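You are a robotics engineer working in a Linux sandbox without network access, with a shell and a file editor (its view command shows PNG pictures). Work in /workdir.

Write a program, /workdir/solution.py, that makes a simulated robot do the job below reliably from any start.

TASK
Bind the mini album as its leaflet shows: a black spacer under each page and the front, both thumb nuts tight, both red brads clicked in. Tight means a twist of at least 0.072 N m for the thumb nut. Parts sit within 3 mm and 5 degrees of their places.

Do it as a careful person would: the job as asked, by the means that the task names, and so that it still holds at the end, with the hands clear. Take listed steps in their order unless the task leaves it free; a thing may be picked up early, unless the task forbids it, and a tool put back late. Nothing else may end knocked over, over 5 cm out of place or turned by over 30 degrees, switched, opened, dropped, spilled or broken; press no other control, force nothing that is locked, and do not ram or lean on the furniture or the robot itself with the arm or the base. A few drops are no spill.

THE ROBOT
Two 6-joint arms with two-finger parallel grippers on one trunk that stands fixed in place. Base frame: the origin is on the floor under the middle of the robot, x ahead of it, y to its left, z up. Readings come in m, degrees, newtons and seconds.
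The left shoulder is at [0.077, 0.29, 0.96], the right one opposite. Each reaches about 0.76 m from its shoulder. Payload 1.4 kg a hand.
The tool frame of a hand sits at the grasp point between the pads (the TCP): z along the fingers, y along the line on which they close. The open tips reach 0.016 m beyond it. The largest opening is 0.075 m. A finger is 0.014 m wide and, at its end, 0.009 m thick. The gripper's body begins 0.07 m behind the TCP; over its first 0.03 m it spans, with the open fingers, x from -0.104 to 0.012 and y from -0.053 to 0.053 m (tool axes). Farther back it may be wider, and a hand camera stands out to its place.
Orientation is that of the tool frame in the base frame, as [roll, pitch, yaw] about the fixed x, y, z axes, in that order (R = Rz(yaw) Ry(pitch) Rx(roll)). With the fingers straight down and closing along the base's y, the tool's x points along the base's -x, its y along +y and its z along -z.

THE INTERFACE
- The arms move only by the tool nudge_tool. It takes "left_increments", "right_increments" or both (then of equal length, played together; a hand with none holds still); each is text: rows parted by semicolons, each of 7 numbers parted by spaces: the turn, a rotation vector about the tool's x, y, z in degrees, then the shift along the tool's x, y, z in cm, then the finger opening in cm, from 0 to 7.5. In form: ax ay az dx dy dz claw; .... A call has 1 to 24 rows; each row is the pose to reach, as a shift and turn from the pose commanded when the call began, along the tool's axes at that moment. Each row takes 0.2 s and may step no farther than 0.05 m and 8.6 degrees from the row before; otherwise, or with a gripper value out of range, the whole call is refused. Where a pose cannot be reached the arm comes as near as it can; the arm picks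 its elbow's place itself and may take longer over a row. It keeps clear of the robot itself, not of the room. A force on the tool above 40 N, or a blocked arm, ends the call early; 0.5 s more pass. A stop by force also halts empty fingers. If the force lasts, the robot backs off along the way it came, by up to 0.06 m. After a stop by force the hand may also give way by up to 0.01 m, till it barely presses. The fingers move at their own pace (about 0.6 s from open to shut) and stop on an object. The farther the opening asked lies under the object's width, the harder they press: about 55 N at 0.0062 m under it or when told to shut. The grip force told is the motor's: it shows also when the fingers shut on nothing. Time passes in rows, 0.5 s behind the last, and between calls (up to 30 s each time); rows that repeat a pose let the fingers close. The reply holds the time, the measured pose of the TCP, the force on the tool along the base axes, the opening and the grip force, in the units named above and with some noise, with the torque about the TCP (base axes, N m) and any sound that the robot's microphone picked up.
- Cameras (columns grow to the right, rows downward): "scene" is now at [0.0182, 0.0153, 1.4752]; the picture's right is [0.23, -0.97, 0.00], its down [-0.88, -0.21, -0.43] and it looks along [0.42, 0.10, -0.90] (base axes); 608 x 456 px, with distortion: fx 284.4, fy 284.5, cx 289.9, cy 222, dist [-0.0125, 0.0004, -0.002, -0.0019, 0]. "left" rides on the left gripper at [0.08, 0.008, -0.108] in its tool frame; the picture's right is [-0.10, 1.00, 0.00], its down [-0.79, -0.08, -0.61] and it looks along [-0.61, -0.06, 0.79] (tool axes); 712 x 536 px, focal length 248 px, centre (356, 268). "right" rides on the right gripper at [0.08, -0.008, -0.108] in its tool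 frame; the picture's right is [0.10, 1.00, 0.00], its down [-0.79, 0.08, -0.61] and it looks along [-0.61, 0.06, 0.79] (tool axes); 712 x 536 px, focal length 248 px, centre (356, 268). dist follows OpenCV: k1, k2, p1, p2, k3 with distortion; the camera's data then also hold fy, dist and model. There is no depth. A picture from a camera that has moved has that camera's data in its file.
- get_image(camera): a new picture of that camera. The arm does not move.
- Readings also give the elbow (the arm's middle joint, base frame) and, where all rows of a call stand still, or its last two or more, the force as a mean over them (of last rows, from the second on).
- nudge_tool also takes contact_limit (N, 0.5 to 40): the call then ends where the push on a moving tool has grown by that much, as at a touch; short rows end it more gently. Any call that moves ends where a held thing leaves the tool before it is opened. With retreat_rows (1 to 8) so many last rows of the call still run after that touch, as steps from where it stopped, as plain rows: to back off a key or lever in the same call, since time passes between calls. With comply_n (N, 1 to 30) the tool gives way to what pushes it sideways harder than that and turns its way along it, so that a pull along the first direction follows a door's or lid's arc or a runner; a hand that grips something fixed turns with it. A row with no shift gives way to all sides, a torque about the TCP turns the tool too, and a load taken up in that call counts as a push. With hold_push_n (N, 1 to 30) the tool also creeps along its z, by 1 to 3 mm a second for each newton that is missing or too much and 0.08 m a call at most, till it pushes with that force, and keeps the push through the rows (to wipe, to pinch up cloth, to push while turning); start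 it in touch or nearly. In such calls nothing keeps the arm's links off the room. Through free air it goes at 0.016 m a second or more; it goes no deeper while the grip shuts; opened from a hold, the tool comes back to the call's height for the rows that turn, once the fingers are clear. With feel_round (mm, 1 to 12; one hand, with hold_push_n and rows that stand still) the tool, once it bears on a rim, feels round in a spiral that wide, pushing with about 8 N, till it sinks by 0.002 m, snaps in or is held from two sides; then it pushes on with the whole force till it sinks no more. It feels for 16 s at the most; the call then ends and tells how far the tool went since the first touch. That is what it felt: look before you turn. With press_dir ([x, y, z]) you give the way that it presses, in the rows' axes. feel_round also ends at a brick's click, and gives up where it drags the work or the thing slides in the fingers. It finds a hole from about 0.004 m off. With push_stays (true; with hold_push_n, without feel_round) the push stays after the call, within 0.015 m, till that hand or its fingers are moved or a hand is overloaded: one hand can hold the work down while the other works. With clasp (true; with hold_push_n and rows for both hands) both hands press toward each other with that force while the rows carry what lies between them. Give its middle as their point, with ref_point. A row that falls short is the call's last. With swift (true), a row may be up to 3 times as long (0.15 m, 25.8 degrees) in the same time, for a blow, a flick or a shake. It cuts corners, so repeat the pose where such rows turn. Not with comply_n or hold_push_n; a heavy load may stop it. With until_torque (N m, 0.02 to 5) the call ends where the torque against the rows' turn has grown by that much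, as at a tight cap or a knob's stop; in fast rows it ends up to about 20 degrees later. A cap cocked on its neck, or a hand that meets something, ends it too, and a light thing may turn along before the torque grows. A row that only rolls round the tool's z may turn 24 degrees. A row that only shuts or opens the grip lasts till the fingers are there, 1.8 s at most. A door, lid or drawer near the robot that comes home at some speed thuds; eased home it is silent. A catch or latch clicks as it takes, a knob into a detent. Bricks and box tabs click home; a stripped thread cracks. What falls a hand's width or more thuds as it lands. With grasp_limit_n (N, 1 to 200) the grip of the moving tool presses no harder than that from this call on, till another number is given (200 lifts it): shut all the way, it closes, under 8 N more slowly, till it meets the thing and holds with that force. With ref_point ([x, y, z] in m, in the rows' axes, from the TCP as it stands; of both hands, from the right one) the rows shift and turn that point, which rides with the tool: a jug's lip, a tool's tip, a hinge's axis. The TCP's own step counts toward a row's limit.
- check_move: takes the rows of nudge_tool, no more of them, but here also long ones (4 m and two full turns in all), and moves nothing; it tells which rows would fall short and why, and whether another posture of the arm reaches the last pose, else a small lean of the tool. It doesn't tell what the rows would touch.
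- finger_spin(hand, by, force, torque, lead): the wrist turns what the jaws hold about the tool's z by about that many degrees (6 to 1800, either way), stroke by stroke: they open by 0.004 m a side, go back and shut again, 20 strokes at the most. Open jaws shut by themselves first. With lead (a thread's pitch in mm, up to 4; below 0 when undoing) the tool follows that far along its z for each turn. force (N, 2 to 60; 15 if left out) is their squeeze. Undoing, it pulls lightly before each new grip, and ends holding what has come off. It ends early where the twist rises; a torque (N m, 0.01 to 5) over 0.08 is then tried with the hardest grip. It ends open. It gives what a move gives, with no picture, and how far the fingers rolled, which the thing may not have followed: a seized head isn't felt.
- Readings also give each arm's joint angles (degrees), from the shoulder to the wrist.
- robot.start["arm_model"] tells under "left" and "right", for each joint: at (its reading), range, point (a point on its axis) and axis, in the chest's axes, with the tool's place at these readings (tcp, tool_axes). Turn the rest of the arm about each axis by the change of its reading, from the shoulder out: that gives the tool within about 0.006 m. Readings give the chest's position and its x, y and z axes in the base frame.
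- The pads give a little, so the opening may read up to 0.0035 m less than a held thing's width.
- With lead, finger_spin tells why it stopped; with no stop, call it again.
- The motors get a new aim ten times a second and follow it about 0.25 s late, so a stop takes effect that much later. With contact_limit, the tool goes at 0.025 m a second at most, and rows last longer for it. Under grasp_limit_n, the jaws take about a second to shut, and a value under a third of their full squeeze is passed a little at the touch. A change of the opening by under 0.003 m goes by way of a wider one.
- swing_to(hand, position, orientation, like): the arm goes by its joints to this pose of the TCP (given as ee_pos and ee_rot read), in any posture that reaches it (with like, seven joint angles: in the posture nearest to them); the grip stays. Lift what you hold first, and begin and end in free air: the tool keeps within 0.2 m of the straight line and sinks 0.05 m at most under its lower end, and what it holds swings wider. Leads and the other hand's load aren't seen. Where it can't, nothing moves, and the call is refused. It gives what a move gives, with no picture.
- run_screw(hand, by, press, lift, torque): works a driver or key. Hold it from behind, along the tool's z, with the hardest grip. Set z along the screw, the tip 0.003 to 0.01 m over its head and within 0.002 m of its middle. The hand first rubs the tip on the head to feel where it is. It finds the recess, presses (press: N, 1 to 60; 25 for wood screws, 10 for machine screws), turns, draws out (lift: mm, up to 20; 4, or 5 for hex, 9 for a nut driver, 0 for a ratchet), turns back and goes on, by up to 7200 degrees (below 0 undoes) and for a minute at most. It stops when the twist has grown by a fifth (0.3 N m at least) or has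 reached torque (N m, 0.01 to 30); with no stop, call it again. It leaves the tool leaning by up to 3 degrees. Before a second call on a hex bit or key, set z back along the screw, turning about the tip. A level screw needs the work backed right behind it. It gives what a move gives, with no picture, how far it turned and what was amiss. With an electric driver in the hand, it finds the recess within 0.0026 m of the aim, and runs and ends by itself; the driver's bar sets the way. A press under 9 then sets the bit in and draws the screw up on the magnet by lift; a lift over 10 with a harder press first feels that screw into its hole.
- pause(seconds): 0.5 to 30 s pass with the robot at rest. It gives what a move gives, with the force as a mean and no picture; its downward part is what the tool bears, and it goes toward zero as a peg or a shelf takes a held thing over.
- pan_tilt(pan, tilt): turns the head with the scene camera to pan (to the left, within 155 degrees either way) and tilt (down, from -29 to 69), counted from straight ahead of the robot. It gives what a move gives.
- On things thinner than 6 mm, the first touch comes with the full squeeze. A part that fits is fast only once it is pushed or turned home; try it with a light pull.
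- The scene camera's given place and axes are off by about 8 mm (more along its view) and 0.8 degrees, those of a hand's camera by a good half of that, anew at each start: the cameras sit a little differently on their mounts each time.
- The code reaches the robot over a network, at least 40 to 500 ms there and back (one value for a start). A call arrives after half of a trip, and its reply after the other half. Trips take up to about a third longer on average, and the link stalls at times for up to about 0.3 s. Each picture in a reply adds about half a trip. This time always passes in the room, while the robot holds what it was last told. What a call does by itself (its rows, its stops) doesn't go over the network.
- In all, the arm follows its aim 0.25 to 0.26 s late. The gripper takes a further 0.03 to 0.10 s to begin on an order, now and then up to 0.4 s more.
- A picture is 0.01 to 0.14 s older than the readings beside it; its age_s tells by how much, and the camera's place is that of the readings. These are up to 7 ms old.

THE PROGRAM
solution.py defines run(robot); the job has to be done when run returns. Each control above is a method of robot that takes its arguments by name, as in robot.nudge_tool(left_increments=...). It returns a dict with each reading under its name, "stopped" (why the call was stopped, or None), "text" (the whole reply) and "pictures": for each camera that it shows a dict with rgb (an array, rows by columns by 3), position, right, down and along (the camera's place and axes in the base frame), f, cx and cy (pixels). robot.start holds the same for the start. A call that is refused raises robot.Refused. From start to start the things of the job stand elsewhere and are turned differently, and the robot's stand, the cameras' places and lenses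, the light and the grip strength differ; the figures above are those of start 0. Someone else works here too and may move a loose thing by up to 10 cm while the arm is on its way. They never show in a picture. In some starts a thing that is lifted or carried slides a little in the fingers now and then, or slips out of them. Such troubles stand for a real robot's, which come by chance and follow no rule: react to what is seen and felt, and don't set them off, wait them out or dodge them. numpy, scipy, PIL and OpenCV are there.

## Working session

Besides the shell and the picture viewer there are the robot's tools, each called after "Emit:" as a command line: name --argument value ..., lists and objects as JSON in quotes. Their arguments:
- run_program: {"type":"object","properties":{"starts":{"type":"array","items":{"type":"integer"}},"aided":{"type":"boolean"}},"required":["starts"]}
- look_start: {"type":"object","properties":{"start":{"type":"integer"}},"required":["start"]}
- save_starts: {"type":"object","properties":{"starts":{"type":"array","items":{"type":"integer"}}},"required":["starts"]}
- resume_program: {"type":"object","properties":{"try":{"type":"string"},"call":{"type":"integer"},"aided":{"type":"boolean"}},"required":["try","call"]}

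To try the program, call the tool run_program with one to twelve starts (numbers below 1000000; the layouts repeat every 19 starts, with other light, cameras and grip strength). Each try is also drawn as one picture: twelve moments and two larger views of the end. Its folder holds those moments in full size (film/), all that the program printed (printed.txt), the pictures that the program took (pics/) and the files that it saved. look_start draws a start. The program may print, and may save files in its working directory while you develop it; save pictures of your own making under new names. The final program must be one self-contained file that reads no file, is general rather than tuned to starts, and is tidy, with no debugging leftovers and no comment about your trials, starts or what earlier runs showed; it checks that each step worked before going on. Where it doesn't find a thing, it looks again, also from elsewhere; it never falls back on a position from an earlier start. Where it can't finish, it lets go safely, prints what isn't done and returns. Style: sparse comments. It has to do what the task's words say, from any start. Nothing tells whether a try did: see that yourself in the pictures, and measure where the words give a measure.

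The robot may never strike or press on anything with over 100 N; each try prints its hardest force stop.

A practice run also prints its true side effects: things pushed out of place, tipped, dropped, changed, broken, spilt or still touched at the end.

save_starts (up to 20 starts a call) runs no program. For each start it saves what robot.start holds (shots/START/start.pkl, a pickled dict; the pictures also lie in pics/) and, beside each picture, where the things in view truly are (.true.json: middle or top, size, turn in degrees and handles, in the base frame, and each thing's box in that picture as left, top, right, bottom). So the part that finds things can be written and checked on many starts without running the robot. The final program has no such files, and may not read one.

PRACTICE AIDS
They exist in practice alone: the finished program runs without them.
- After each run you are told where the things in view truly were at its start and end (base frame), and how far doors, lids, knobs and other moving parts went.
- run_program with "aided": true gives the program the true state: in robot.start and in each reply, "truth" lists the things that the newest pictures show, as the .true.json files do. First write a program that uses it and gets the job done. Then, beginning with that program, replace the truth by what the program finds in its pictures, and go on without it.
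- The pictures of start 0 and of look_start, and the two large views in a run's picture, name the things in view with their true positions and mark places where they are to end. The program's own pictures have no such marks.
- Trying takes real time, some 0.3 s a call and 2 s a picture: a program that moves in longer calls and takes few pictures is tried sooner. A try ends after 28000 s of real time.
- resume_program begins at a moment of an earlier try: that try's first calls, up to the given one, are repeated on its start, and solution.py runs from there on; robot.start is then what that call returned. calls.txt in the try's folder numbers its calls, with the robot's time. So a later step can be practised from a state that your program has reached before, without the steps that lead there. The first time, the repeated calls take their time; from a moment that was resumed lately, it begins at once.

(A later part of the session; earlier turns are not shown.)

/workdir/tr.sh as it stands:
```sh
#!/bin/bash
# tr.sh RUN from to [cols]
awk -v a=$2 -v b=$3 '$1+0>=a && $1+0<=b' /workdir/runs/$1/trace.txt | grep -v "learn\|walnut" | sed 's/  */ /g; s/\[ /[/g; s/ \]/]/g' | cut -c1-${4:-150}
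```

```bash
cd /workdir && cat src/b_vision.py; cat src/z_debug.py
```

```text
# ---------------------------------------------------------------- the parts (mm; z = 0 is the top face)

COLOURS = dict(
    table=(1, 1, 1), blue=(.63, 1, 1.25), green=(.28, .6, .51), red=(1.25, .32, .28), cream=(1.65, 1.53, 1.31),
    black=(.26, .245, .275), label=(1.5, 1.5, 1.42), kraft=(1.25, .98, .62), walnut=(.88, .66, .51),
    pine=(1.15, .9, .64), brass=(.95, .72, .27), photo=(1.05, 1.13, 1.05), hole=(.15, .14, .13))

# A convex solid or flat mark. Its outline is sought where `colour` ends (side 1) or where `around` ends (side -1).
Shape = namedtuple('Shape', 'points colour side around weight')


def shape(points, colour, side=1, around=None, weight=1.0):
    return Shape(np.asarray(points, float) * MM, colour, side, around, weight)


def placed(shapes, T, weight=1.0):
    return [s._replace(points=apply(T, s.points), weight=s.weight * weight) for s in shapes]


def box(x0, x1, y0, y1, z0, z1, bevel=0.0):
    flat = [(x, y) for x in (x0, x1) for y in (y0 + bevel, y1 - bevel)]
    flat += [(x, y) for x in (x0 + bevel, x1 - bevel) for y in (y0, y1)] if bevel else []
    return [(x, y, z) for x, y in flat for z in {z0, z1}]


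def lathe(x, y, profile):
    angles = np.arange(24) * np.pi / 12
    return [(x + r * np.cos(a), y + r * np.sin(a), z) for r, z in profile for a in angles]


HALF_LENGTH, HALF_WIDTH, HOLE_X, HOLE_Y = 62.45, 29.0, 40.0, 20.5
BRAD_X, BRAD_Y = 49.0, -13.0
CARD, STRIP, COVER, PANEL = 2.0, 4.0, 3.0, 3.7
POST, HOLDER_DEPTH = 39.3, 14.3
BLOCK, BLOCK_X, PIN = 10.0, 25.0, 6.0
TIP = 16.0


def holes(x, y, radius, around):
    return [shape(lathe(s * x, y, [(radius, 0)]), 'hole', -1, around, 2.0) for s in (-1, 1)]


def plate(half_length, half_width, thickness, colour):
    """The whole plate and its top face, since the edges of both show."""
    return [shape(box(-half_length, half_length, -half_width, half_width, z, 0), colour) for z in (-thickness, 0)]


def panel(colour):
    return shape(box(-33.85, 33.85, -24.9, 8.95, 0, PANEL), 'photo', -1, colour, 0.5)


def page_model(colour):
    return [*plate(HALF_LENGTH, HALF_WIDTH, CARD, colour), *holes(HOLE_X, HOLE_Y, 3, colour), panel(colour)]


def front_model():
    return [*plate(HALF_LENGTH, 28.85, COVER, 'black'),
            shape(box(-HALF_LENGTH, HALF_LENGTH, 11.3, 28.85, 0, 0), 'green'),
            shape(box(-35.2, 35.2, -23.25, 5.05, 0, 0, 2.7), 'label'),
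            *holes(HOLE_X, 20.4, 2.95, 'green'), *holes(BRAD_X, BRAD_Y, 2.2, 'black')]


def spacer_model():
    return [*plate(62.2, 7.9, STRIP, 'black'), *holes(HOLE_X, 0, 3, 'black')]


def posts(foot):
    profile = [(2.25, foot), (2.5, POST - 1.6), (1.2, POST)]
    return [shape(lathe(s * HOLE_X, HOLE_Y, profile), 'brass', weight=2.0) for s in (-1, 1)]


def back_model():
    layers = ((1.8, -3.05), (.55, -3.6), (0, -4.85), (0, 1.3 - HOLDER_DEPTH), (1.3, -HOLDER_DEPTH))
    holder = [p for i, z in layers for p in box(i - 77.5, 77.5 - i, i - 44, 44 - i, z, z, 1.4 - .6 * i)]
    return [shape(holder, 'walnut'),
            shape(box(-HALF_LENGTH, HALF_LENGTH, -HALF_WIDTH, HALF_WIDTH, 0, 0), 'kraft'), panel('kraft')]


def nut_model():
    return [shape(lathe(0, 0, [(9, 0), (9, 10.8), (5.4, 13.3)]), 'brass')]


def brad_model():
    return [shape(lathe(0, 0, [(7.2, 0), (7.2, 8.1), (4.7, 9.9)]), 'red')]


def block_model(brads):
    pegs = [s for x in (-BLOCK_X, BLOCK_X)[:brads] for s in placed(brad_model(), pose((x * MM, 0, 0)))]
    return plate(40, 15, BLOCK, 'pine') + pegs


def gripper_model(width):
    """Fingers and body in the tool frame; only the fingertips are true enough to measure by."""
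    tip = box(-5.9, 5.9, 0, 2.65, TIP, TIP) + box(-27.2, 6.2, 0, 7.2, -11, -11)
    root = box(-26, 7, 0, 8, -9, -9) + box(-55, -55, 0, 20, -60, -47) + box(2, 12, 0, 27, -68, -58) + [(2, 31, -50)]
    fingers = [shape((np.array(part) + (0, width / 2 / MM + .2, 0)) * (1, s, 1), 'black', side)
               for part, side in ((tip, 1), (root, 0)) for s in (-1, 1)]
    return fingers + [shape(box(-104, 14, -53, 53, -100, -70), 'black', 0)]


# ---------------------------------------------------------------- pictures

def tone(rgb):
    """Brightness and two hues, scaled so that a distance of 1 is a usual scatter of one material."""
    g = np.log(np.asarray(rgb, np.float32) + .15)
    hue = g[..., ::2] - g[..., 1:2]
    hue /= np.sqrt(1 + (hue ** 2).sum(-1, keepdims=True) / .36)
    return np.concatenate([g.mean(-1, keepdims=True) / .3, hue / .11], -1)


TONES = {name: tone(rgb) for name, rgb in COLOURS.items()}


def fill_hull(mask, pixels, grow=0):
    hull = cv2.convexHull(np.round(np.clip(pixels, -2000, 2000) * 8).astype(np.int32))
    cv2.fillConvexPoly(mask, hull, 1, shift=3)
    if grow:
        cv2.polylines(mask, [hull], True, 1, 2 * grow, shift=3)


def camera_of(picture):
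    axes = np.array([picture['right'], picture['down'], picture['along']], float).T
    return pose(picture['position'], Rotation.from_matrix(axes).as_rotvec())


class View:
    """A picture with its camera's pose, in colours relative to the grey of the table."""

    def __init__(self, picture, camera):
        self.picture = picture
        self.raw = np.asarray(picture['rgb'], np.float32)
        self.camera, self.link = camera, None
        self.f = np.array([picture['f'], picture.get('fy', picture['f'])])
        self.centre = np.array([picture['cx'], picture['cy']], float)
        self.dist = picture.get('dist')
        self.hidden = np.zeros(self.raw.shape[:2], np.uint8)
        self.rgb = self.raw / 120

    def pixels(self, points):
        """Pixels of points given in the camera's frame."""
        q = points[..., :2] / np.maximum(points[..., 2:], 1e-3)
        if self.dist is not None:
            k1, k2, p1, p2, k3 = self.dist
            x, y = np.moveaxis(np.clip(q, -2.5, 2.5), -1, 0)
            r = x * x + y * y
            q = np.stack([x * k + 2 * p1 * x * y + p2 * (r + 2 * x * x),
                          y * k + 2 * p2 * x * y + p1 * (r + 2 * y * y)], -1)
        return q * self.f + self.centre

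    def project(self, points):
        return self.pixels(apply(inv(self.camera), points))

    def sample(self, pixels):
        """Colours at a grid of pixels, and whether they can be seen."""
        u = np.asarray(pixels, np.float32)
        rgb = cv2.remap(self.rgb, u, None, cv2.INTER_CUBIC, borderMode=cv2.BORDER_REPLICATE)
        return np.maximum(rgb, 0), cv2.remap(self.hidden, u, None, cv2.INTER_NEAREST, borderValue=1) == 0

    def hide(self, shapes, T, grow=2):
        for s in shapes:
            fill_hull(self.hidden, self.project(apply(T, s.points)), grow)

    def plan(self, centre, radius, step):
        """The level plane through centre as seen from above: colours, visibility and points."""
        ticks = np.arange(-int(radius / step), int(radius / step) + 1) * step
        x, y = np.meshgrid(ticks, ticks)
        points = np.dstack([x, y, 0 * x]) + centre
        return (*self.sample(self.project(points)), points)

    def balance(self, centre, radius):
        self.rgb = self.raw / 120
        rgb, seen, _ = self.plan(centre, radius, radius / 50)
        rgb = rgb[seen]
        t = tone(rgb)
        grey = (abs(t[:, 1:]).max(1) < 2.2) & (rgb.mean(1) > .45)
        if grey.sum() > 100:
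            rgb, t = rgb[grey], t[grey] * (1.5, 2.5, 2.5)
            seeds = t[::max(len(t) // 150, 1)]
            near = ((t[None] - seeds[:, None]) ** 2).sum(-1) < 1
            self.rgb = self.rgb / np.median(rgb[near[near.sum(1).argmax()]], axis=0)
        return self


# ---------------------------------------------------------------- finding and measuring

Fit = namedtuple('Fit', 'T info score seen')


def outline(view, shapes, T):
    """Points on the visible outlines (in the model's frame), with their outward normals in the picture."""
    covered = view.hidden.copy()
    found = []
    for s in reversed(shapes):
        u = view.pixels(apply(T, s.points))
        a = cv2.convexHull(u.astype(np.float32), returnPoints=False).ravel()
        if s.side and len(a) > 2:
            b = np.roll(a, -1)
            length = norm(u[b] - u[a], axis=1) + 1e-9
            ends = np.r_[0, np.cumsum(length)]
            at = np.linspace(0, ends[-1], int(np.clip(ends[-1] / 2.5, 14, 400)), endpoint=False)
            k = np.searchsorted(ends, at, 'right') - 1
            part = ((at - ends[k]) / length[k])[:, None]
            points = s.points[a[k]] * (1 - part) + s.points[b[k]] * part
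            along = ((u[b] - u[a]) / length[:, None])[k]
            normals = along[:, ::-1] * (1, -1)
            normals *= np.sign((normals * (u[a[k]] - u.mean(0))).sum(1))[:, None] * s.side
            v = view.pixels(apply(T, points)).astype(np.float32)
            free = cv2.remap(covered, v[None], None, cv2.INTER_NEAREST, borderValue=1)[0] == 0
            found.append((s, points[free], normals[free]))
        fill_hull(covered, u, 1)
    return found


def trace(view, s, pixels, normals, reach):
    """How far along each normal the shape's edge lies, and how sure that is."""
    steps = np.arange(-reach - 2, reach + 2.1, .5)
    rgb, seen = view.sample(pixels[:, None] + steps[:, None] * normals[:, None])
    rgb = uniform_filter1d(rgb, 3, axis=0, mode='nearest') if len(rgb) > 30 else rgb
    slope = norm(rgb[:, 5:-3] - rgb[:, 3:-5], axis=-1)
    inside, outside = tone(rgb[:, :-8]), tone(rgb[:, 8:])
    own = TONES[s.colour if s.side > 0 else s.around]
    own = (own + np.median(inside[:, :len(steps) // 2 - 4].reshape(-1, 3), axis=0)) / 2
    like = [1 / (1 + (((t - own) * (.7, 1, 1)) ** 2).sum(-1) / 3) for t in (inside, outside)]
    strength = np.minimum(slope / (rgb[:, 4:-4].mean(-1) + .2), .35) + .1 * slope
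    score = strength * like[0] * np.clip(1 + 2 * (like[0] - like[1]), .1, 1.5)
    score *= np.exp(-(steps[4:-4] / reach) ** 2) * seen[:, :-8] * seen[:, 8:]
    peak = (slope[:, 1:-1] >= slope[:, :-2]) & (slope[:, 1:-1] >= slope[:, 2:])
    score = score[:, 1:-1] * peak
    row, k = np.arange(len(rgb)), score.argmax(1)
    a, b, c = slope[row, k], slope[row, k + 1], slope[row, k + 2]
    offset = steps[k + 5] + .25 * (a - c) / np.minimum(a - 2 * b + c, -1e-6)
    return offset, np.clip((score[row, k] - .03) / .15, 0, 1)


def fit(view, shapes, start, sigma, reaches=(5, 4, 3, 2, 1.5)):
    """Moves a model from `start` (give or take sigma, along its own axes) onto the edges in the picture."""
    base = inv(view.camera) @ start
    x = np.zeros(6)
    info, score, seen = np.zeros((6, 6)), 0.0, 0
    for reach in reaches:
        T = base @ pose(x[:3], x[3:])
        rows = []
        for s, points, normals in outline(view, shapes, T):
            if len(points) > 2:
                u = view.pixels(apply(T, points))
                offset, sure = trace(view, s, u, normals, reach)
                rows.append(np.c_[points, normals, offset, sure, np.full(len(u), s.weight)])
        if not rows:
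            break
        points, normals, offset, sure, weight = np.split(np.vstack(rows), [3, 5, 6, 7], axis=1)
        offset, sure, weight = offset.ravel(), sure.ravel(), weight.ravel()
        u = view.pixels(apply(T, points))
        J = np.stack([((view.pixels(apply(T @ pose(d[:3], d[3:]), points)) - u) * normals).sum(1)
                      for d in np.eye(6) * 1e-5], 1) / 1e-5
        step = np.zeros(6)
        for width in (1.5 * reach, reach, max(.7 * reach, 1.3), max(.5 * reach, 1.3)):
            miss = offset - J @ step
            w = sure * weight * np.maximum(1 - (miss / width) ** 2, 0) ** 2
            info = J.T @ (J * w[:, None])
            step = np.linalg.solve(info + np.diag(sigma ** -2.0), J.T @ (w * offset) - x / sigma ** 2)
        x = twist(pose(x[:3], x[3:]) @ pose(step[:3], step[3:]))
        score, seen = np.average((sure > .3) & (abs(miss) < 1), weights=weight), len(u)
    return Fit(start @ pose(x[:3], x[3:]), info, score, seen)


def paint(shapes, yaw, step, n):
    """A model's top view, 2n + 1 cells wide: a mask for each of its colours, and one for what borders on them."""
    top = np.full((2 * n + 1, 2 * n + 1), -1)
    for k, s in enumerate(shapes):
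        mask = np.zeros(top.shape, np.uint8)
        fill_hull(mask, apply(level((0, 0, 0), yaw), s.points)[:, :2] / step + n)
        top[mask > 0] = k
    names = sorted({s.colour for s in shapes if s.side > 0})
    masks = {name: np.isin(top, [k for k, s in enumerate(shapes) if s.colour == name]) for name in names}
    body = sum(masks.values()).astype(np.uint8)
    return masks, cv2.dilate(body, np.ones((5, 5), np.uint8)) - body


def search(view, shapes, centre, radius, yaws, count=1, step=2 * MM, apart=20 * MM):
    """Level poses near centre at which the model's top view matches the picture, best first."""
    size = max(norm(s.points[:, :2], axis=1).max() for s in shapes) + 6 * MM
    rgb, seen, points = view.plan(centre, radius + size, step)
    tones = tone(rgb)
    likeness = {name: np.where(seen, 1 / (1 + (((tones - TONES[name]) * (.8, 1, 1)) ** 2).sum(-1) / 4) - .4, 0).astype(np.float32)
                for name in {s.colour for s in shapes if s.side > 0}}
    best, best_yaw = np.full(seen.shape, -9.0), np.zeros(seen.shape)
    for yaw in yaws:
        masks, rim = paint(shapes, yaw, step, int(size / step))
        whole = sum(np.sqrt(mask.sum()) for mask in masks.values())
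        total = 0
        for name, mask in masks.items():
            kernel = mask / np.sqrt(max(mask.sum(), 1)) / whole - .4 * rim / rim.sum() * (name == shapes[0].colour)
            total = total + cv2.filter2D(likeness[name], -1, kernel.astype(np.float32), borderType=cv2.BORDER_CONSTANT)
        best_yaw[total > best] = yaw
        best = np.maximum(best, total)
    best[norm(points - centre, axis=-1) > radius] = -9
    found = []
    for _ in range(count):
        k = np.unravel_index(best.argmax(), best.shape)
        found.append((best[k], level(points[k], best_yaw[k])))
        best[norm(points - points[k], axis=-1) < apart] = -9
    return found


def agreement(view, shapes, T):
    """The share of its area in which the picture bears out a model's colour, for the worst of its colours."""
    n = int(max(norm(s.points[:, :2], axis=1).max() for s in shapes) / MM) + 1
    shares = [1.0]
    for name, mask in paint(shapes, 0, MM, n)[0].items():
        y, x = np.nonzero(cv2.erode(mask.astype(np.uint8), np.ones((5, 5), np.uint8)))
        height = max(s.points[:, 2].max() for s in shapes if s.colour == name)
        rgb, seen = view.sample(view.project(apply(T, np.c_[(x - n) * MM, (y - n) * MM, 0 * x + .7 * height]))[None])
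        shares.append(np.mean(norm((tone(rgb[seen]) - TONES[name]) * (.5, 1, 1), axis=-1) < 1.8) if seen.any() else 0)
    return min(shares)


def hue(rgb):
    rgb = np.asarray(rgb) + .04
    return np.log(rgb[..., ::2] / rgb[..., 1:2])


def lock_on(view, shapes, T, shifts):
    """The shifted pose at which a small coloured thing covers most of its hue, and the share that it covers."""
    points = apply(T, shapes[0].points)
    mask = np.zeros_like(view.hidden)
    fill_hull(mask, view.project(points))
    inside = np.argwhere(mask)[:, ::-1]
    if len(inside) < 12:
        return T, 0.0
    inside = inside[np.linspace(0, len(inside) - 1, min(len(inside), 400)).astype(int)]
    moves = view.project(points.mean(0) + shifts) - view.project(points.mean(0))
    rgb, seen = view.sample(inside + moves[:, None])
    own = hue(COLOURS[shapes[0].colour])
    along, across = np.moveaxis(hue(rgb) @ np.c_[own, own[::-1] * (1, -1)] / (own @ own), -1, 0)
    like = np.clip((along - .4) / .3, 0, 1) * np.clip((.75 - abs(across)) / .3, 0, 1)
    k = ((like - .5) * seen).sum(1).argmax()
    return moved(T, shifts[k]), (like * seen)[k].sum() / max(seen[k].sum(), len(inside) / 4)


def sideways(radius):
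    ticks = np.linspace(-radius, radius, 19)
    return np.array([(x, y, 0) for x in ticks for y in ticks])


def upward(least, most):
    return np.outer(np.arange(least, most, .25 * MM), (0, 0, 1))


def spot(view, shapes, centre, radius, count):
    """Places where a thing may lie, each with its merit."""
    size = np.ptp(shapes[0].points, axis=0)
    lift = shapes[0].points[:, 2].max() / 2
    yaws, step = (np.arange(0, 360, 9) * DEG, 3 * MM) if size[0] > 1.5 * size[1] else ([0], 2 * MM)
    places = []
    for score, T in search(view, shapes, centre + (0, 0, lift), radius, yaws, count, step, 34 * MM):
        found = fit(view, shapes, moved(T, (0, 0, -lift)), spread(5, 2, .3, 5), (5, 4, 3, 2, 1.5))
        places.append((score * found.score * (.15 + agreement(view, shapes, found.T)), found.T))
    return places


def measure(view, shapes, guess, radius=0.0, turn=12):
    """A fit from the guess, or from the best match within radius and so many degrees of it."""
    if radius:
        yaws = yaw_of(guess) + np.arange(-turn, turn + 1, 4) * DEG
        guess = search(view, shapes, guess[:3, 3], radius, yaws)[0][1]
        guess = fit(view, shapes, guess, spread(6, 8, 3, 4), (12, 10, 8, 6, 4, 3)).T
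    return fit(view, shapes, guess, spread(3, 3, 1.5, 2), (7, 5, 4, 3, 2, 1.5))


def best_of(fits):
    return max(fits, key=lambda f: f.score)


# ---- dev only
import pickle, traceback, time as _time
np.set_printoptions(suppress=True, linewidth=200, precision=2)
_U = spread(1, 1, 1, 1)
_S = dict(n=0, job=None, depth=0, t=0)
_LOG = []
_F = open('trace.txt', 'w')


def _p(*a):
    print('%5.0f' % _S['t'], ' ' * _S['depth'], *a, flush=True, file=_F)


def _draw(view, items, sc=2, pad=25):
    im = cv2.resize(np.clip(view.rgb[..., ::-1] * 125, 0, 255).astype('u1'), None, fx=sc, fy=sc, interpolation=cv2.INTER_CUBIC); U = []
    for shapes, C, hidden in items:
        keep = view.hidden; view.hidden = hidden
        for s, p, n in outline(view, shapes, C):
            if len(p) < 3: continue
            u = view.pixels(apply(C, p)); o, w = trace(view, s, u, n, 2); U.append(u)
            for a, b, c in zip(u, o, w): cv2.circle(im, tuple(np.round(((a + .5) * sc - .5) * 4).astype(int)), 3, (0, 255, 0) if c > .3 and abs(b) < 1 else (0, 0, 255), -1, cv2.LINE_AA, 2)
        view.hidden = keep
    return im


def _flush():
    v = _S.get('view')
    if v is not None and v.fits:
        items = [(s, C, h) for sc, s, C, h in v.fits.values()]
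        im = _draw(v, items)
        cv2.imwrite('o%03d.jpg' % v.num, im if v.dist is not None else im[::-1, ::-1][230:, 200:-200], [1, 85])
    _S['view'] = None


_init0 = View.__init__
def _init(self, picture, camera):
    _init0(self, picture, camera); _flush(); _S['n'] += 1; self.num = _S['n']; self.fits = {}; _S['view'] = self
View.__init__ = _init
_fit0 = fit
def fit(view, shapes, start, sigma, reaches=(5, 4, 3, 2, 1.5)):
    f = _fit0(view, shapes, start, sigma, reaches)
    k = (shapes[0].colour, len(shapes))
    if reaches[-1] <= 1.5:
        if f.score >= view.fits.get(k, (0,))[0]: view.fits[k] = (f.score, shapes, inv(view.camera) @ f.T, view.hidden.copy())
        _LOG.append(('fit', view.num, k, view.camera, start, f))
        if _S.get('quiet') != view.num or 1: _S.setdefault('fits', []).append((view.num, k[0], round(f.score, 2), f.seen, twist(inv(start) @ f.T) / _U))
    return f
_look0 = Arm.look
def _look(self, table):
    v = _look0(self, table)
    _LOG.append(('look', v.num, self.side, v.picture if _KEEP else None, v.camera, self.tool(), self.mount, self.width, self.q, self.lag, self.read, self.held, table, _S['t']))
    return v
Arm.look = _look
_KEEP = False


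def _fits():
    F = _S.pop('fits', [])
    best = {}
    for f in F: best.setdefault(f[:2], []).append(f)
    for k, L in best.items():
        b = max(L, key=lambda f: f[2]); _p('  o%03d' % b[0], *b[1:], '(%d fits)' % len(L) if len(L) > 1 else '')


def _wrap(cls, name, after=None, before=None, nest=True):
    if not hasattr(cls, name): return
    f0 = getattr(cls, name)
    def f(self, *a, **k):
        if before: _fits(); _p(name, before(self, *a, **k))
        _S['depth'] += nest
        try: r = f0(self, *a, **k)
        except Trouble as e:
            _fits(); _p(name, 'TROUBLE', e); raise
        finally: _S['depth'] -= nest
        if after: _fits(); _p(name, '->', after(self, r, *a, **k))
        return r
    setattr(cls, name, f)


def _xyz(T): return 'None' if T is None else '%s yaw %.1f lean %.1f' % (np.round(T[:3, 3] * 1000, 1), yaw_of(T) / DEG, lean_of(T) / DEG)
_sense0 = Arm.sense
def _sense(self, reply):
    _sense0(self, reply); _S['t'] = reply['t']
    _LOG.append(('sense', self.side, self.q, self.read, reply[self.side + '_wrist_force'], reply[self.side + '_wrist_torque'], self.width, reply['t']))
    txt = reply['text']
    for line in txt.split('\n'):
        if line.strip() and not line.startswith(('t:', 'left_', 'right_', 'chest', 'head pan', 'arm_model')) and 'stops so far' not in line and 'joints allow' not in line and _S['calls']: _p('TEXT', line[:600])
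    if reply['stopped']: _p('STOPPED', reply['stopped'])
Arm.sense = _sense
_step0 = Arm.step
def _step(self, goal, pace, **k):
    q0, s0 = self.link(), self.slack
    r = _step0(self, goal, pace, **k)
    _LOG.append(('step', self.side, q0, goal, self.link(), s0))
    _S['steps'] = _S.get('steps', 0) + 1
    return r
Arm.step = _step
def _goafter(self, r, target, *a, **k):
    T = self.tool(); n = _S.pop('steps', 0)
    return '%s x%d off %s %s F %s w %.1f' % (np.round(target[:3, 3] * 1000), n, (T - target)[:3, 3] * 1000, turn_of(T @ inv(target)) / DEG, self.reply[self.side + '_wrist_force'], self.width * 1000)
_wrap(Arm, 'go', _goafter, nest=False)
def _playafter(self, r, path, forces=0, **k):
    T = self.tool(); target = path[-1]; A = _S['job'].album[:3, :3].T
    _S['yaw'] = yaw_of(T)
    return '%s off %s %s F %s M %s w %.1f f %.1f %s' % (r, A @ (T - target)[:3, 3] * 1000, A @ turn_of(T @ inv(target)) / DEG, self.reply[self.side + '_wrist_force'], self.reply[self.side + '_wrist_torque'], self.width * 1000, np.max(forces), k.get('until_torque', ''))
_wrap(Arm, 'play', _playafter, nest=False)
_wrap(Arm, 'feel', None, lambda s, top, sway, *a: 'sway %s' % np.round(abs(sway @ _S['job'].album[:3, :2]).sum(0) * 1000, 1), nest=False)
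_wrap(Job, 'nut_height', lambda s, r, arm, nut, seat: '%s hand %s head %.0f' % (r and round(r * 1000, 2), apply(inv(seat) @ arm.tool(), (0, 0, TIP * MM)) * 1000, s.heading(arm, seat) / DEG), nest=False)
_wrap(Job, 'turn', lambda s, r, arm, seat, a, *b, **k: '%s a %.0f head %.1f g %s' % (r, a / DEG, s.heading(arm, seat) / DEG, arm.reply[arm.side + '_grip_force']), nest=False)
_wrap(Job, 'seated', lambda s, r, arm, sheet, goal: '%s %s' % (r, twist(inv(goal) @ sheet.T) / _U), nest=False)
_wrap(Job, 'find', lambda s, r, k: _xyz(k.T), lambda s, k: k.name)
_wrap(Arm, 'grip', lambda s, r, *a, **k: 'w %.1f f %s' % (s.width * 1000, s.reply[s.side + '_grip_force']), nest=False)
_learn0 = Arm.learn
def _learn(self, view, found, known):
    rel = inv(view.camera) @ found.T; b = twist(inv(known) @ self.actual(view.link) @ self.mount @ rel) / _U
    _learn0(self, view, found, known); _fits()
    _p('learn', b, '->', twist(inv(known) @ view.camera @ rel) / _U)
Arm.learn = _learn
_wrap(Job, 'calibrate', lambda s, r, a: '%s J %s sag %s base %s tool %s' % (a.side, a.errors[:6] / DEG, a.errors[6:9] / DEG, a.errors[9:12] / MM, a.errors[12:18] / _U))
_wrap(Job, 'find_album', lambda s, r: _xyz(s.album) + '\n' + '\n'.join('      %s %s' % (h.name, _xyz(h.T)) for h in s.todo))
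_wrap(Job, 'sight_knob', lambda s, r, arm, k, *a: '%s %s sd %s' % (r, _xyz(k.T), np.sqrt(np.diag(k.doubt)) * 1000), nest=False)
_wrap(Job, 'sight_fellow', lambda s, r, a, b, k: _xyz(k.T))
_wrap(Job, 'tow', lambda s, r, a, b, k: _xyz(k.T))
_wrap(Job, 'scout', lambda s, r, k: _xyz(k.T))
_wrap(Job, 'recover', lambda s, r, k: _xyz(k.T), lambda s, k: k.name)
_wrap(Job, 'plan', lambda s, r, sheet, *a: r and '%s cost %.0f %s grip %s tilt %.0f' % (sheet.name, r[0], r[1].side, np.round(r[2][:3, 3] * 1000), np.degrees(np.arcsin(r[2][2, 0])) * -1), nest=False)
_wrap(Job, 'sight', lambda s, r, arm, sheet, *a: '%s %s' % (r, _xyz(sheet.T)), nest=False)
_wrap(Job, 'check', lambda s, r, arm, part: (s.hole_offsets(arm, part) / MM).ravel() if isinstance(part, Sheet) else twist(inv(s.album @ s.seat(part)) @ arm.tool() @ arm.held) / _U, nest=False)
_wrap(Job, 'take', lambda s, r, *a: r)
_wrap(Job, 'gaps', lambda s, r, *a: r if r is None else r / MM, nest=False)
_wrap(Job, 'pat', None, lambda s, a, *r: r)
for _n in ('bind', 'screw_on', 'click_in'): _wrap(Job, _n, None, lambda s, part: '==== %s call %d' % (part.name, _S['calls']))
def _truth(things):
    A = inv(level((.377, -.026, .76), -45 * DEG)); out = []
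    for t in things['things'] if isinstance(things, dict) else things:
        p = apply(A, t['centre']) * 1000
        if norm(p[:2]) < 70 and t['name'] in _S.get('watch', ('thumb nut', 'berry brad', 'album back', 'album front')):
            out.append('%s %s y%.0f t%.0f' % (t['name'].split()[1], np.round(p, 1), t['yaw'], t['tilt']))
    if out: _p('TRUE', ' | '.join(out))
_lock0 = lock_on
def lock_on(view, shapes, T, shifts):
    r = _lock0(view, shapes, T, shifts); _p('  lock', (r[0] - T)[:3, 3] * 1000, round(r[1], 2)); return r
class _Cap(Exception): pass
class _Proxy:
    def __init__(s, r): s.r = r; s.start = r.start; s.Refused = r.Refused
    def __getattr__(s, n):
        def f(**k):
            _S['calls'] += 1
            if _S['t'] > _S.get('cap', 1e9): raise _Cap('cap')
            r = getattr(s.r, n)(**k)
            if n == 'get_image' and 'truth' in r: _truth(r['truth'])
            return r
        return f
_S['calls'] = 0
def run(robot):
    robot = _Proxy(robot)
    try:
        job = _S['job'] = Job(robot)
        if '_patch' in globals(): _patch(job, robot.start)
        job.work()
    except _Cap: print('cap; left', len(job.todo))
    except Exception: _fits(); print(traceback.format_exc()[-400:]); _p(traceback.format_exc())
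    _flush(); pickle.dump([tuple(tuple(x) if isinstance(x, Fit) else x for x in l) for l in _LOG], open('log.pkl', 'wb'))
```

```bash
cd /workdir && for n in 0 1 3 7; do echo "=== $n"; head -1 runs/015_start$n/printed.txt; grep -h "TEXT\|STOPPED\|TROUBLE" runs/015_start$n/trace.txt | cut -c1-260 | head -20; done
```

```text
=== 0
(10, 0.03) (25, 0.08)
=== 1
(15, 0.045) (25, 0.08)
=== 3
(10, 0.03) (35, 0.09)
  344   TEXT stopped in row 9 (right hand): the held thing left the tool; the commanded pose is now the measured one
  344   STOPPED stopped in row 9 (right hand): the held thing left the tool; the commanded pose is now the measured one
  344   play TROUBLE the right arm was stopped: stopped in row 9 (right hand): the held thing left the tool; the commanded pose is now the measured one
  344   turn TROUBLE the right arm was stopped: stopped in row 9 (right hand): the held thing left the tool; the commanded pose is now the measured one
  344   screw_on TROUBLE the right arm was stopped: stopped in row 9 (right hand): the held thing left the tool; the commanded pose is now the measured one
=== 7
(15, 0.045) (55, 0.09)
  387   TEXT stopped in row 17 (right hand): the held thing left the tool; the commanded pose is now the measured one
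  387   STOPPED stopped in row 17 (right hand): the held thing left the tool; the commanded pose is now the measured one
  387   play TROUBLE the right arm was stopped: stopped in row 17 (right hand): the held thing left the tool; the commanded pose is now the measured one
  387   turn TROUBLE the right arm was stopped: stopped in row 17 (right hand): the held thing left the tool; the commanded pose is now the measured one
  387   screw_on TROUBLE the right arm was stopped: stopped in row 17 (right hand): the held thing left the tool; the commanded pose is now the measured one
```

```bash
cd /workdir && ./tr.sh 015_start0 130 400 200 | grep -v "o[0-9][0-9][0-9] \|lock " | head -150
```

```text
 131 play -> False off [-1.32 -0.23 -1.94] [-0.13 0.75 -0.14] F [-2.0, -0.2, 3.1] M [0.01, -0.1, 0.05] w 17.1 f 1.3 0.03
 131 turn -> False a 206 head -103.1 g 10.6
 132 grip -> w 36.1 f 0.1
 135 play -> False off [0.98 -1.77 -3.57] [-0.68 0.15 -0.33] F [5.7, 5.0, -1.8] M [-0.01, 0.09, -0.07] w 36.1 f 0.0 
 135 TRUE nut [40.3 20.5 41.] y178 t0 | back [-0. 0. 18.] y-45 t0
 135 nut_height -> 4.63 hand [0.62 -2.97 1.14] head 103
 138 go -> [407. -40. 829.] x2 off [-0.58 -0.3 -1.26] [-0.17 0.36 -0.07] F [0.9, 0.7, -1.5] w 36.1
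 140 grip -> w 16.8 f 13.3
 146 play -> False off [0.71 -0.58 -1.03] [0.46 0.06 -0.42] F [5.1, 4.4, -1.0] M [-0.14, 0.06, 0.04] w 16.8 f 1.3 0.03
 146 turn -> False a 206 head -103.4 g 13.3
 147 grip -> w 35.8 f 0.2
 150 play -> False off [3.03 -1.65 0.12] [0.21 -0.18 -0.31] F [-4.5, -3.4, -0.1] M [0.06, -0.02, -0.06] w 35.8 f 0.0 
 150 TRUE nut [40.3 20.5 41.] y-28 t0 | back [-0. 0. 18.] y-45 t0
 150 nut_height -> 3.86 hand [0.89 -1.05 6.03] head 103
 153 grip -> w 17.2 f 12.8
 159 play -> False off [-1.91 -0.59 -1.98] [0.5 0.36 -0.26] F [-6.0, -3.7, 0.2] M [0.13, -0.05, 0.1] w 17.2 f 1.3 0.03
 159 turn -> False a 206 head -103.2 g 12.0
 160 grip -> w 36.1 f 0.1
 163 play -> False off [1.91 -0.94 0.41] [0.51 -0.13 -0.29] F [2.5, 2.8, -0.6] M [0.01, 0.0, -0.05] w 36.1 f 0.0 
 163 TRUE nut [40.3 20.5 40.] y125 t0 | back [-0. 0. 18.] y-45 t0
 163 nut_height -> 3.66 hand [0.46 -0.24 5.74] head 103
 166 grip -> w 17.6 f 11.7
 172 play -> False off [-1.03 0.94 -1.59] [0.77 0.34 -0.25] F [6.7, 3.3, 1.0] M [-0.03, 0.04, 0.06] w 17.3 f 1.3 0.03
 172 turn -> False a 206 head -103.2 g 10.8
 173 grip -> w 36.1 f 0.0
 177 play -> False off [3.48 -0.93 -0.75] [0.26 0.03 -0.35] F [-3.9, -1.6, -0.1] M [-0.02, -0.05, -0.06] w 36.1 f 0.0 
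 177 TRUE nut [40.3 20.5 40.] y-79 t0 | back [-0. 0. 18.] y-45 t0
 177 nut_height -> 3.03 hand [2.29 0.08 5.02] head 103
 178 go -> [407. -40. 829.] x1 off [0.7 -0.49 -0.19] [-0.01 -0.22 -0.05] F [-1.1, -0.9, -0.7] w 36.1
 180 grip -> w 16.7 f 9.7
 187 play -> False off [-0.54 0.86 -2.04] [0.28 0.48 -0.33] F [2.0, 0.9, -0.6] M [0.01, -0.11, 0.08] w 16.7 f 1.3 0.03
 187 turn -> False a 206 head -103.3 g 9.2
 188 grip -> w 36.0 f 0.0
 192 play -> False off [1.27 -1.35 -0.62] [0.08 0.19 -0.53] F [1.2, 1.1, 0.0] M [-0.04, 0.04, -0.02] w 36.0 f 0.0 
 192 TRUE nut [40.3 20.5 39.] y76 t0 | back [-0. 0. 18.] y-45 t0
 192 nut_height -> 2.77 hand [-0.38 -0.94 4.59] head 103
 194 grip -> w 17.6 f 9.0
 199 play -> False off [-0.7 0.12 -1.96] [0.41 0.27 -0.51] F [5.0, 2.9, 0.1] M [-0.08, 0.0, 0.05] w 17.6 f 1.3 0.03
 199 turn -> False a 206 head -103.5 g 8.7
 200 grip -> w 36.4 f 0.2
 204 play -> False off [0.65 -0.39 -1.05] [-0.18 0.16 -0.5] F [-1.8, -1.9, 0.0] M [-0.01, -0.06, 0.0] w 36.4 f 0.0 
 204 TRUE nut [40.3 20.5 39.] y-132 t0 | back [-0. 0. 18.] y-45 t0
 204 nut_height -> 2.36 hand [-1.04 0.47 4.73] head 102
 206 grip -> w 17.6 f 9.1
 212 play -> False off [-0.53 -0.21 -2.72] [-0.12 0.22 -0.2] F [-2.4, -1.0, 0.0] M [-0.01, -0.06, 0.04] w 17.6 f 1.3 0.03
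 212 turn -> False a 206 head -103.2 g 8.6
 213 grip -> w 36.2 f 0.1
 217 play -> False off [1.65 -0.71 -1.02] [-0.1 0.14 -0.19] F [1.3, 1.6, -0.5] M [-0.02, -0.04, -0.03] w 36.2 f 0.0 
 217 TRUE nut [40.3 20.5 39.] y22 t0 | back [-0. 0. 18.] y-45 t0
 217 nut_height -> 1.64 hand [0.7 -0.18 4.89] head 103
 219 grip -> w 17.3 f 9.6
 226 play -> False off [0.13 -0.34 -2.44] [0.08 0.09 -0.32] F [0.0, 0.6, 1.2] M [0.01, -0.09, 0.04] w 17.2 f 1.3 0.03
 226 turn -> False a 206 head -103.3 g 8.7
 227 grip -> w 36.3 f 0.0
 230 play -> False off [1.6 -0.7 -1.43] [-0.12 0.02 -0.41] F [1.6, 2.2, -0.9] M [-0.07, -0.01, -0.01] w 36.3 f 0.0 
 230 TRUE nut [40.3 20.5 38.] y180 t0 | back [-0. 0. 18.] y-45 t0
 230 nut_height -> 1.39 hand [0.04 -0.18 4.6] head 103
 232 grip -> w 16.9 f 13.4
 239 play -> False off [-0.25 0.82 -1.86] [0.12 0.27 -0.2] F [1.6, 1.0, -0.4] M [-0.01, -0.11, 0.04] w 16.8 f 1.3 0.03
 239 turn -> False a 206 head -103.2 g 12.7
 241 grip -> w 35.7 f 0.1
 244 play -> False off [2.52 -1.95 -1.06] [-0.26 0. -0.36] F [-5.7, -3.4, 0.0] M [0.09, -0.05, -0.03] w 35.7 f 0.0 
 244 TRUE nut [40.3 20.5 38.] y-27 t0 | back [-0. 0. 18.] y-45 t0
 244 nut_height -> 0.9 hand [0.77 -1.02 5.66] head 103
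 246 grip -> w 16.8 f 21.1
 252 play -> False off [-0.51 -0.78 -0.5] [-0.08 -0.04 -0.2] F [-5.2, -4.9, 1.4] M [0.06, -0.09, 0.01] w 16.8 f 1.3 0.08
 252 turn -> False a 15 head 87.7 g 21.3
 258 play -> False off [-0.16 -0.17 -3.22] [0.15 0.31 0.26] F [1.8, 2.2, -0.6] M [0.02, -0.06, 0.09] w 17.2 f 1.3 0.03
 258 turn -> False a 206 head -102.7 g 7.8
 259 grip -> w 36.1 f 0.0
 262 play -> False off [1.39 -1.31 -0.02] [-0.23 0.02 -0.34] F [-4.2, -4.4, -0.1] M [0.07, -0.02, -0.05] w 36.1 f 0.0 
 262 TRUE nut [40.3 20.5 37.] y-134 t0 | back [-0. 0. 18.] y-45 t0
 262 nut_height -> 0.72 hand [0.93 -0.45 6.38] head 103
 264 grip -> w 17.0 f 21.0
 270 play -> False off [0.32 -0. -1.14] [0.16 0.02 -0.2] F [-0.9, -1.3, 2.5] M [0.0, 0.03, 0.06] w 16.4 f 1.3 0.08
 270 turn -> False a 15 head 87.7 g 25.4
 276 play -> False off [-0.97 0.54 -3.76] [0.18 0.15 0.17] F [1.0, 1.4, -0.3] M [0.04, 0.02, 0.15] w 17.1 f 1.3 0.03
 276 turn -> False a 206 head -102.8 g 9.9
 277 grip -> w 36.3 f 0.1
 280 play -> False off [0.8 -0.55 -1.5] [-0.05 0.13 -0.22] F [0.3, 0.3, -1.0] M [0.02, -0.03, -0.01] w 36.3 f 0.0 
 280 TRUE nut [40.3 20.5 37.] y-134 t0 | back [-0. 0. 18.] y-45 t0
 280 nut_height -> 0.7 hand [-1.46 0.16 4.19] head 103
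 282 grip -> w 17.3 f 21.7
 288 play -> False off [-0.04 -0.2 -1.22] [-0.25 0.08 0.12] F [-3.5, -3.1, 1.0] M [0.01, -0.01, 0.04] w 16.7 f 1.3 0.08
 288 turn -> False a 15 head 88.0 g 26.1
 294 play -> False off [-0.64 -0.64 -3.94] [0.15 0.14 0.31] F [3.1, 1.9, -0.4] M [0.05, -0.07, 0.08] w 17.1 f 1.3 0.03
 294 turn -> False a 206 head -102.7 g 9.4
 295 grip -> w 36.1 f 0.1
 298 play -> False off [2.21 -1.72 -1.27] [-0.13 0.24 -0.37] F [0.3, -0.3, 0.2] M [0.0, -0.04, -0.06] w 36.1 f 0.0 
 298 TRUE nut [39.6 19.8 37.] y-134 t0 | back [-0. 0. 18.] y-45 t0
 298 nut_height -> 0.49 hand [0.71 -0.61 4.89] head 103
 300 grip -> w 17.3 f 21.3
 306 play -> False off [-0.82 -0.05 -1.46] [0.2 -0.12 0.39] F [-1.4, -0.8, 1.3] M [-0.06, 0.06, 0.04] w 16.7 f 1.3 0.08
 306 turn -> False a 15 head 88.2 g 25.4
 310 play -> False off [-0.07 -1.08 -3.78] [-0.12 0.09 0.13] F [-4.7, -2.8, 0.5] M [0.03, -0.1, 0.1] w 17.1 f 1.3 0.03
 310 turn -> False a 206 head -102.9 g 8.4
 312 grip -> w 36.0 f 0.1
 315 play -> False off [1.28 -1.4 -1.03] [-0.25 0.26 -0.56] F [-1.2, -0.5, 0.4] M [-0.01, -0.05, 0.01] w 36.0 f 0.0 
 315 TRUE nut [39.6 19.8 37.] y-134 t0 | back [-0. 0. 18.] y-45 t0
 315 nut_height -> 0.54 hand [-0.28 -0.16 5.33] head 103
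 317 grip -> w 17.1 f 21.4
 322 play -> False off [-0.99 -0.09 -1.98] [0.03 0.03 0.28] F [-1.5, -0.9, 1.0] M [-0.08, 0.04, 0.01] w 16.7 f 1.3 0.08
 322 turn -> False a 15 head 88.1 g 25.9
 327 play -> False off [-0.68 0.43 -3.59] [0.3 0.12 0.25] F [3.2, 2.6, -0.6] M [0.0, -0.02, 0.09] w 17.1 f 1.3 0.03
 327 turn -> False a 206 head -102.7 g 9.5
 328 grip -> w 36.0 f 0.2
 332 play -> False off [-0.02 -0.67 -0.59] [0.13 0.2 -0.04] F [5.7, 3.5, -0.4] M [-0.03, 0.11, 0.07] w 36.0 f 0.0 
 332 TRUE nut [39.6 19.8 37.] y-133 t0 | back [-0. 0. 18.] y-45 t0
 332 nut_height -> 0.77 hand [-0.29 0.23 5.42] head 103
 334 grip -> w 17.3 f 21.1
 340 play -> False off [0.32 -0.19 -1.32] [0. -0.03 0.17] F [-0.5, -1.2, 1.6] M [-0.07, 0.07, 0.04] w 16.6 f 1.3 0.08
 340 turn -> False a 15 head 88.0 g 25.4
 345 play -> False off [-0.98 -0.2 -3.8] [0.02 0.09 0.35] F [-3.4, -1.5, 0.1] M [0.05, -0.02, 0.14] w 16.9 f 1.3 0.03
 345 turn -> False a 206 head -102.6 g 9.9
 346 grip -> w 36.0 f 0.0
 350 play -> False off [1.62 -2.36 -1.94] [-0.14 0.31 -0.43] F [-5.1, -2.8, -1.0] M [-0.03, -0.06, -0.1] w 36.0 f 0.0 
 350 TRUE nut [39.6 19.8 37.] y-134 t0 | back [-0. 0. 18.] y-45 t0
 350 nut_height -> 0.38 hand [-0.72 -0.8 4.96] head 103
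 352 grip -> w 16.9 f 20.9
 357 play -> False off [-0.58 0.35 -0.46] [-0.02 -0.09 0.27] F [0.5, 0.3, 2.6] M [-0.04, 0.07, 0.09] w 16.6 f 1.3 0.08
 357 turn -> False a 15 head 88.2 g 25.5
 363 play -> False off [-0.13 0.81 -4.12] [0.43 0.09 0.13] F [2.5, 2.5, 0.1] M [-0.06, -0.02, 0.1] w 16.9 f 1.3 0.03
 363 turn -> False a 206 head -102.9 g 9.4
 364 grip -> w 36.2 f 0.1
 367 play -> False off [1.15 -1.45 -1.26] [-0.09 0.13 -0.16] F [-1.3, -0.1, 0.4] M [-0.03, 0.01, -0.05] w 36.2 f 0.0 
 367 TRUE nut [39.6 19.8 37.] y-134 t0 | back [-0. 0. 18.] y-45 t0
 367 nut_height -> 0.34 hand [-0.58 -0.01 5.76] head 103
 369 grip -> w 16.9 f 21.2
 375 play -> False off [0.23 -0.6 -0.69] [-0.25 0.16 -0.04] F [-0.3, 0.4, 2.5] M [-0.05, 0.01, 0.05] w 16.5 f 1.3 0.08
 375 turn -> False a 15 head 87.9 g 25.7
 382 play -> False off [0.48 0.3 -4.01] [0.33 -0.12 0.26] F [1.9, 1.7, 0.2] M [0.03, -0.05, 0.05] w 17.0 f 1.3 0.03
 382 turn -> False a 206 head -102.7 g 10.0
 383 grip -> w 35.7 f 0.0
 386 play -> False off [1.44 -1.71 -1.62] [-0.2 0.23 -0.22] F [2.6, 3.2, -2.4] M [-0.01, 0.01, -0.05] w 35.7 f 0.0 
 386 TRUE nut [39.6 19.8 37.] y-133 t0 | back [-0. 0. 18.] y-45 t0
 386 nut_height -> 0.29 hand [-0.06 -0.44 4.86] head 103
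 389 grip -> w 17.2 f 20.7
 394 play -> False off [-0.11 -0.47 -1.6] [-0.06 0.22 0.07] F [-2.7, -2.2, 0.2] M [-0.01, -0.07, 0.02] w 16.7 f 1.3 0.08
 394 turn -> False a 15 head 87.8 g 25.4
```

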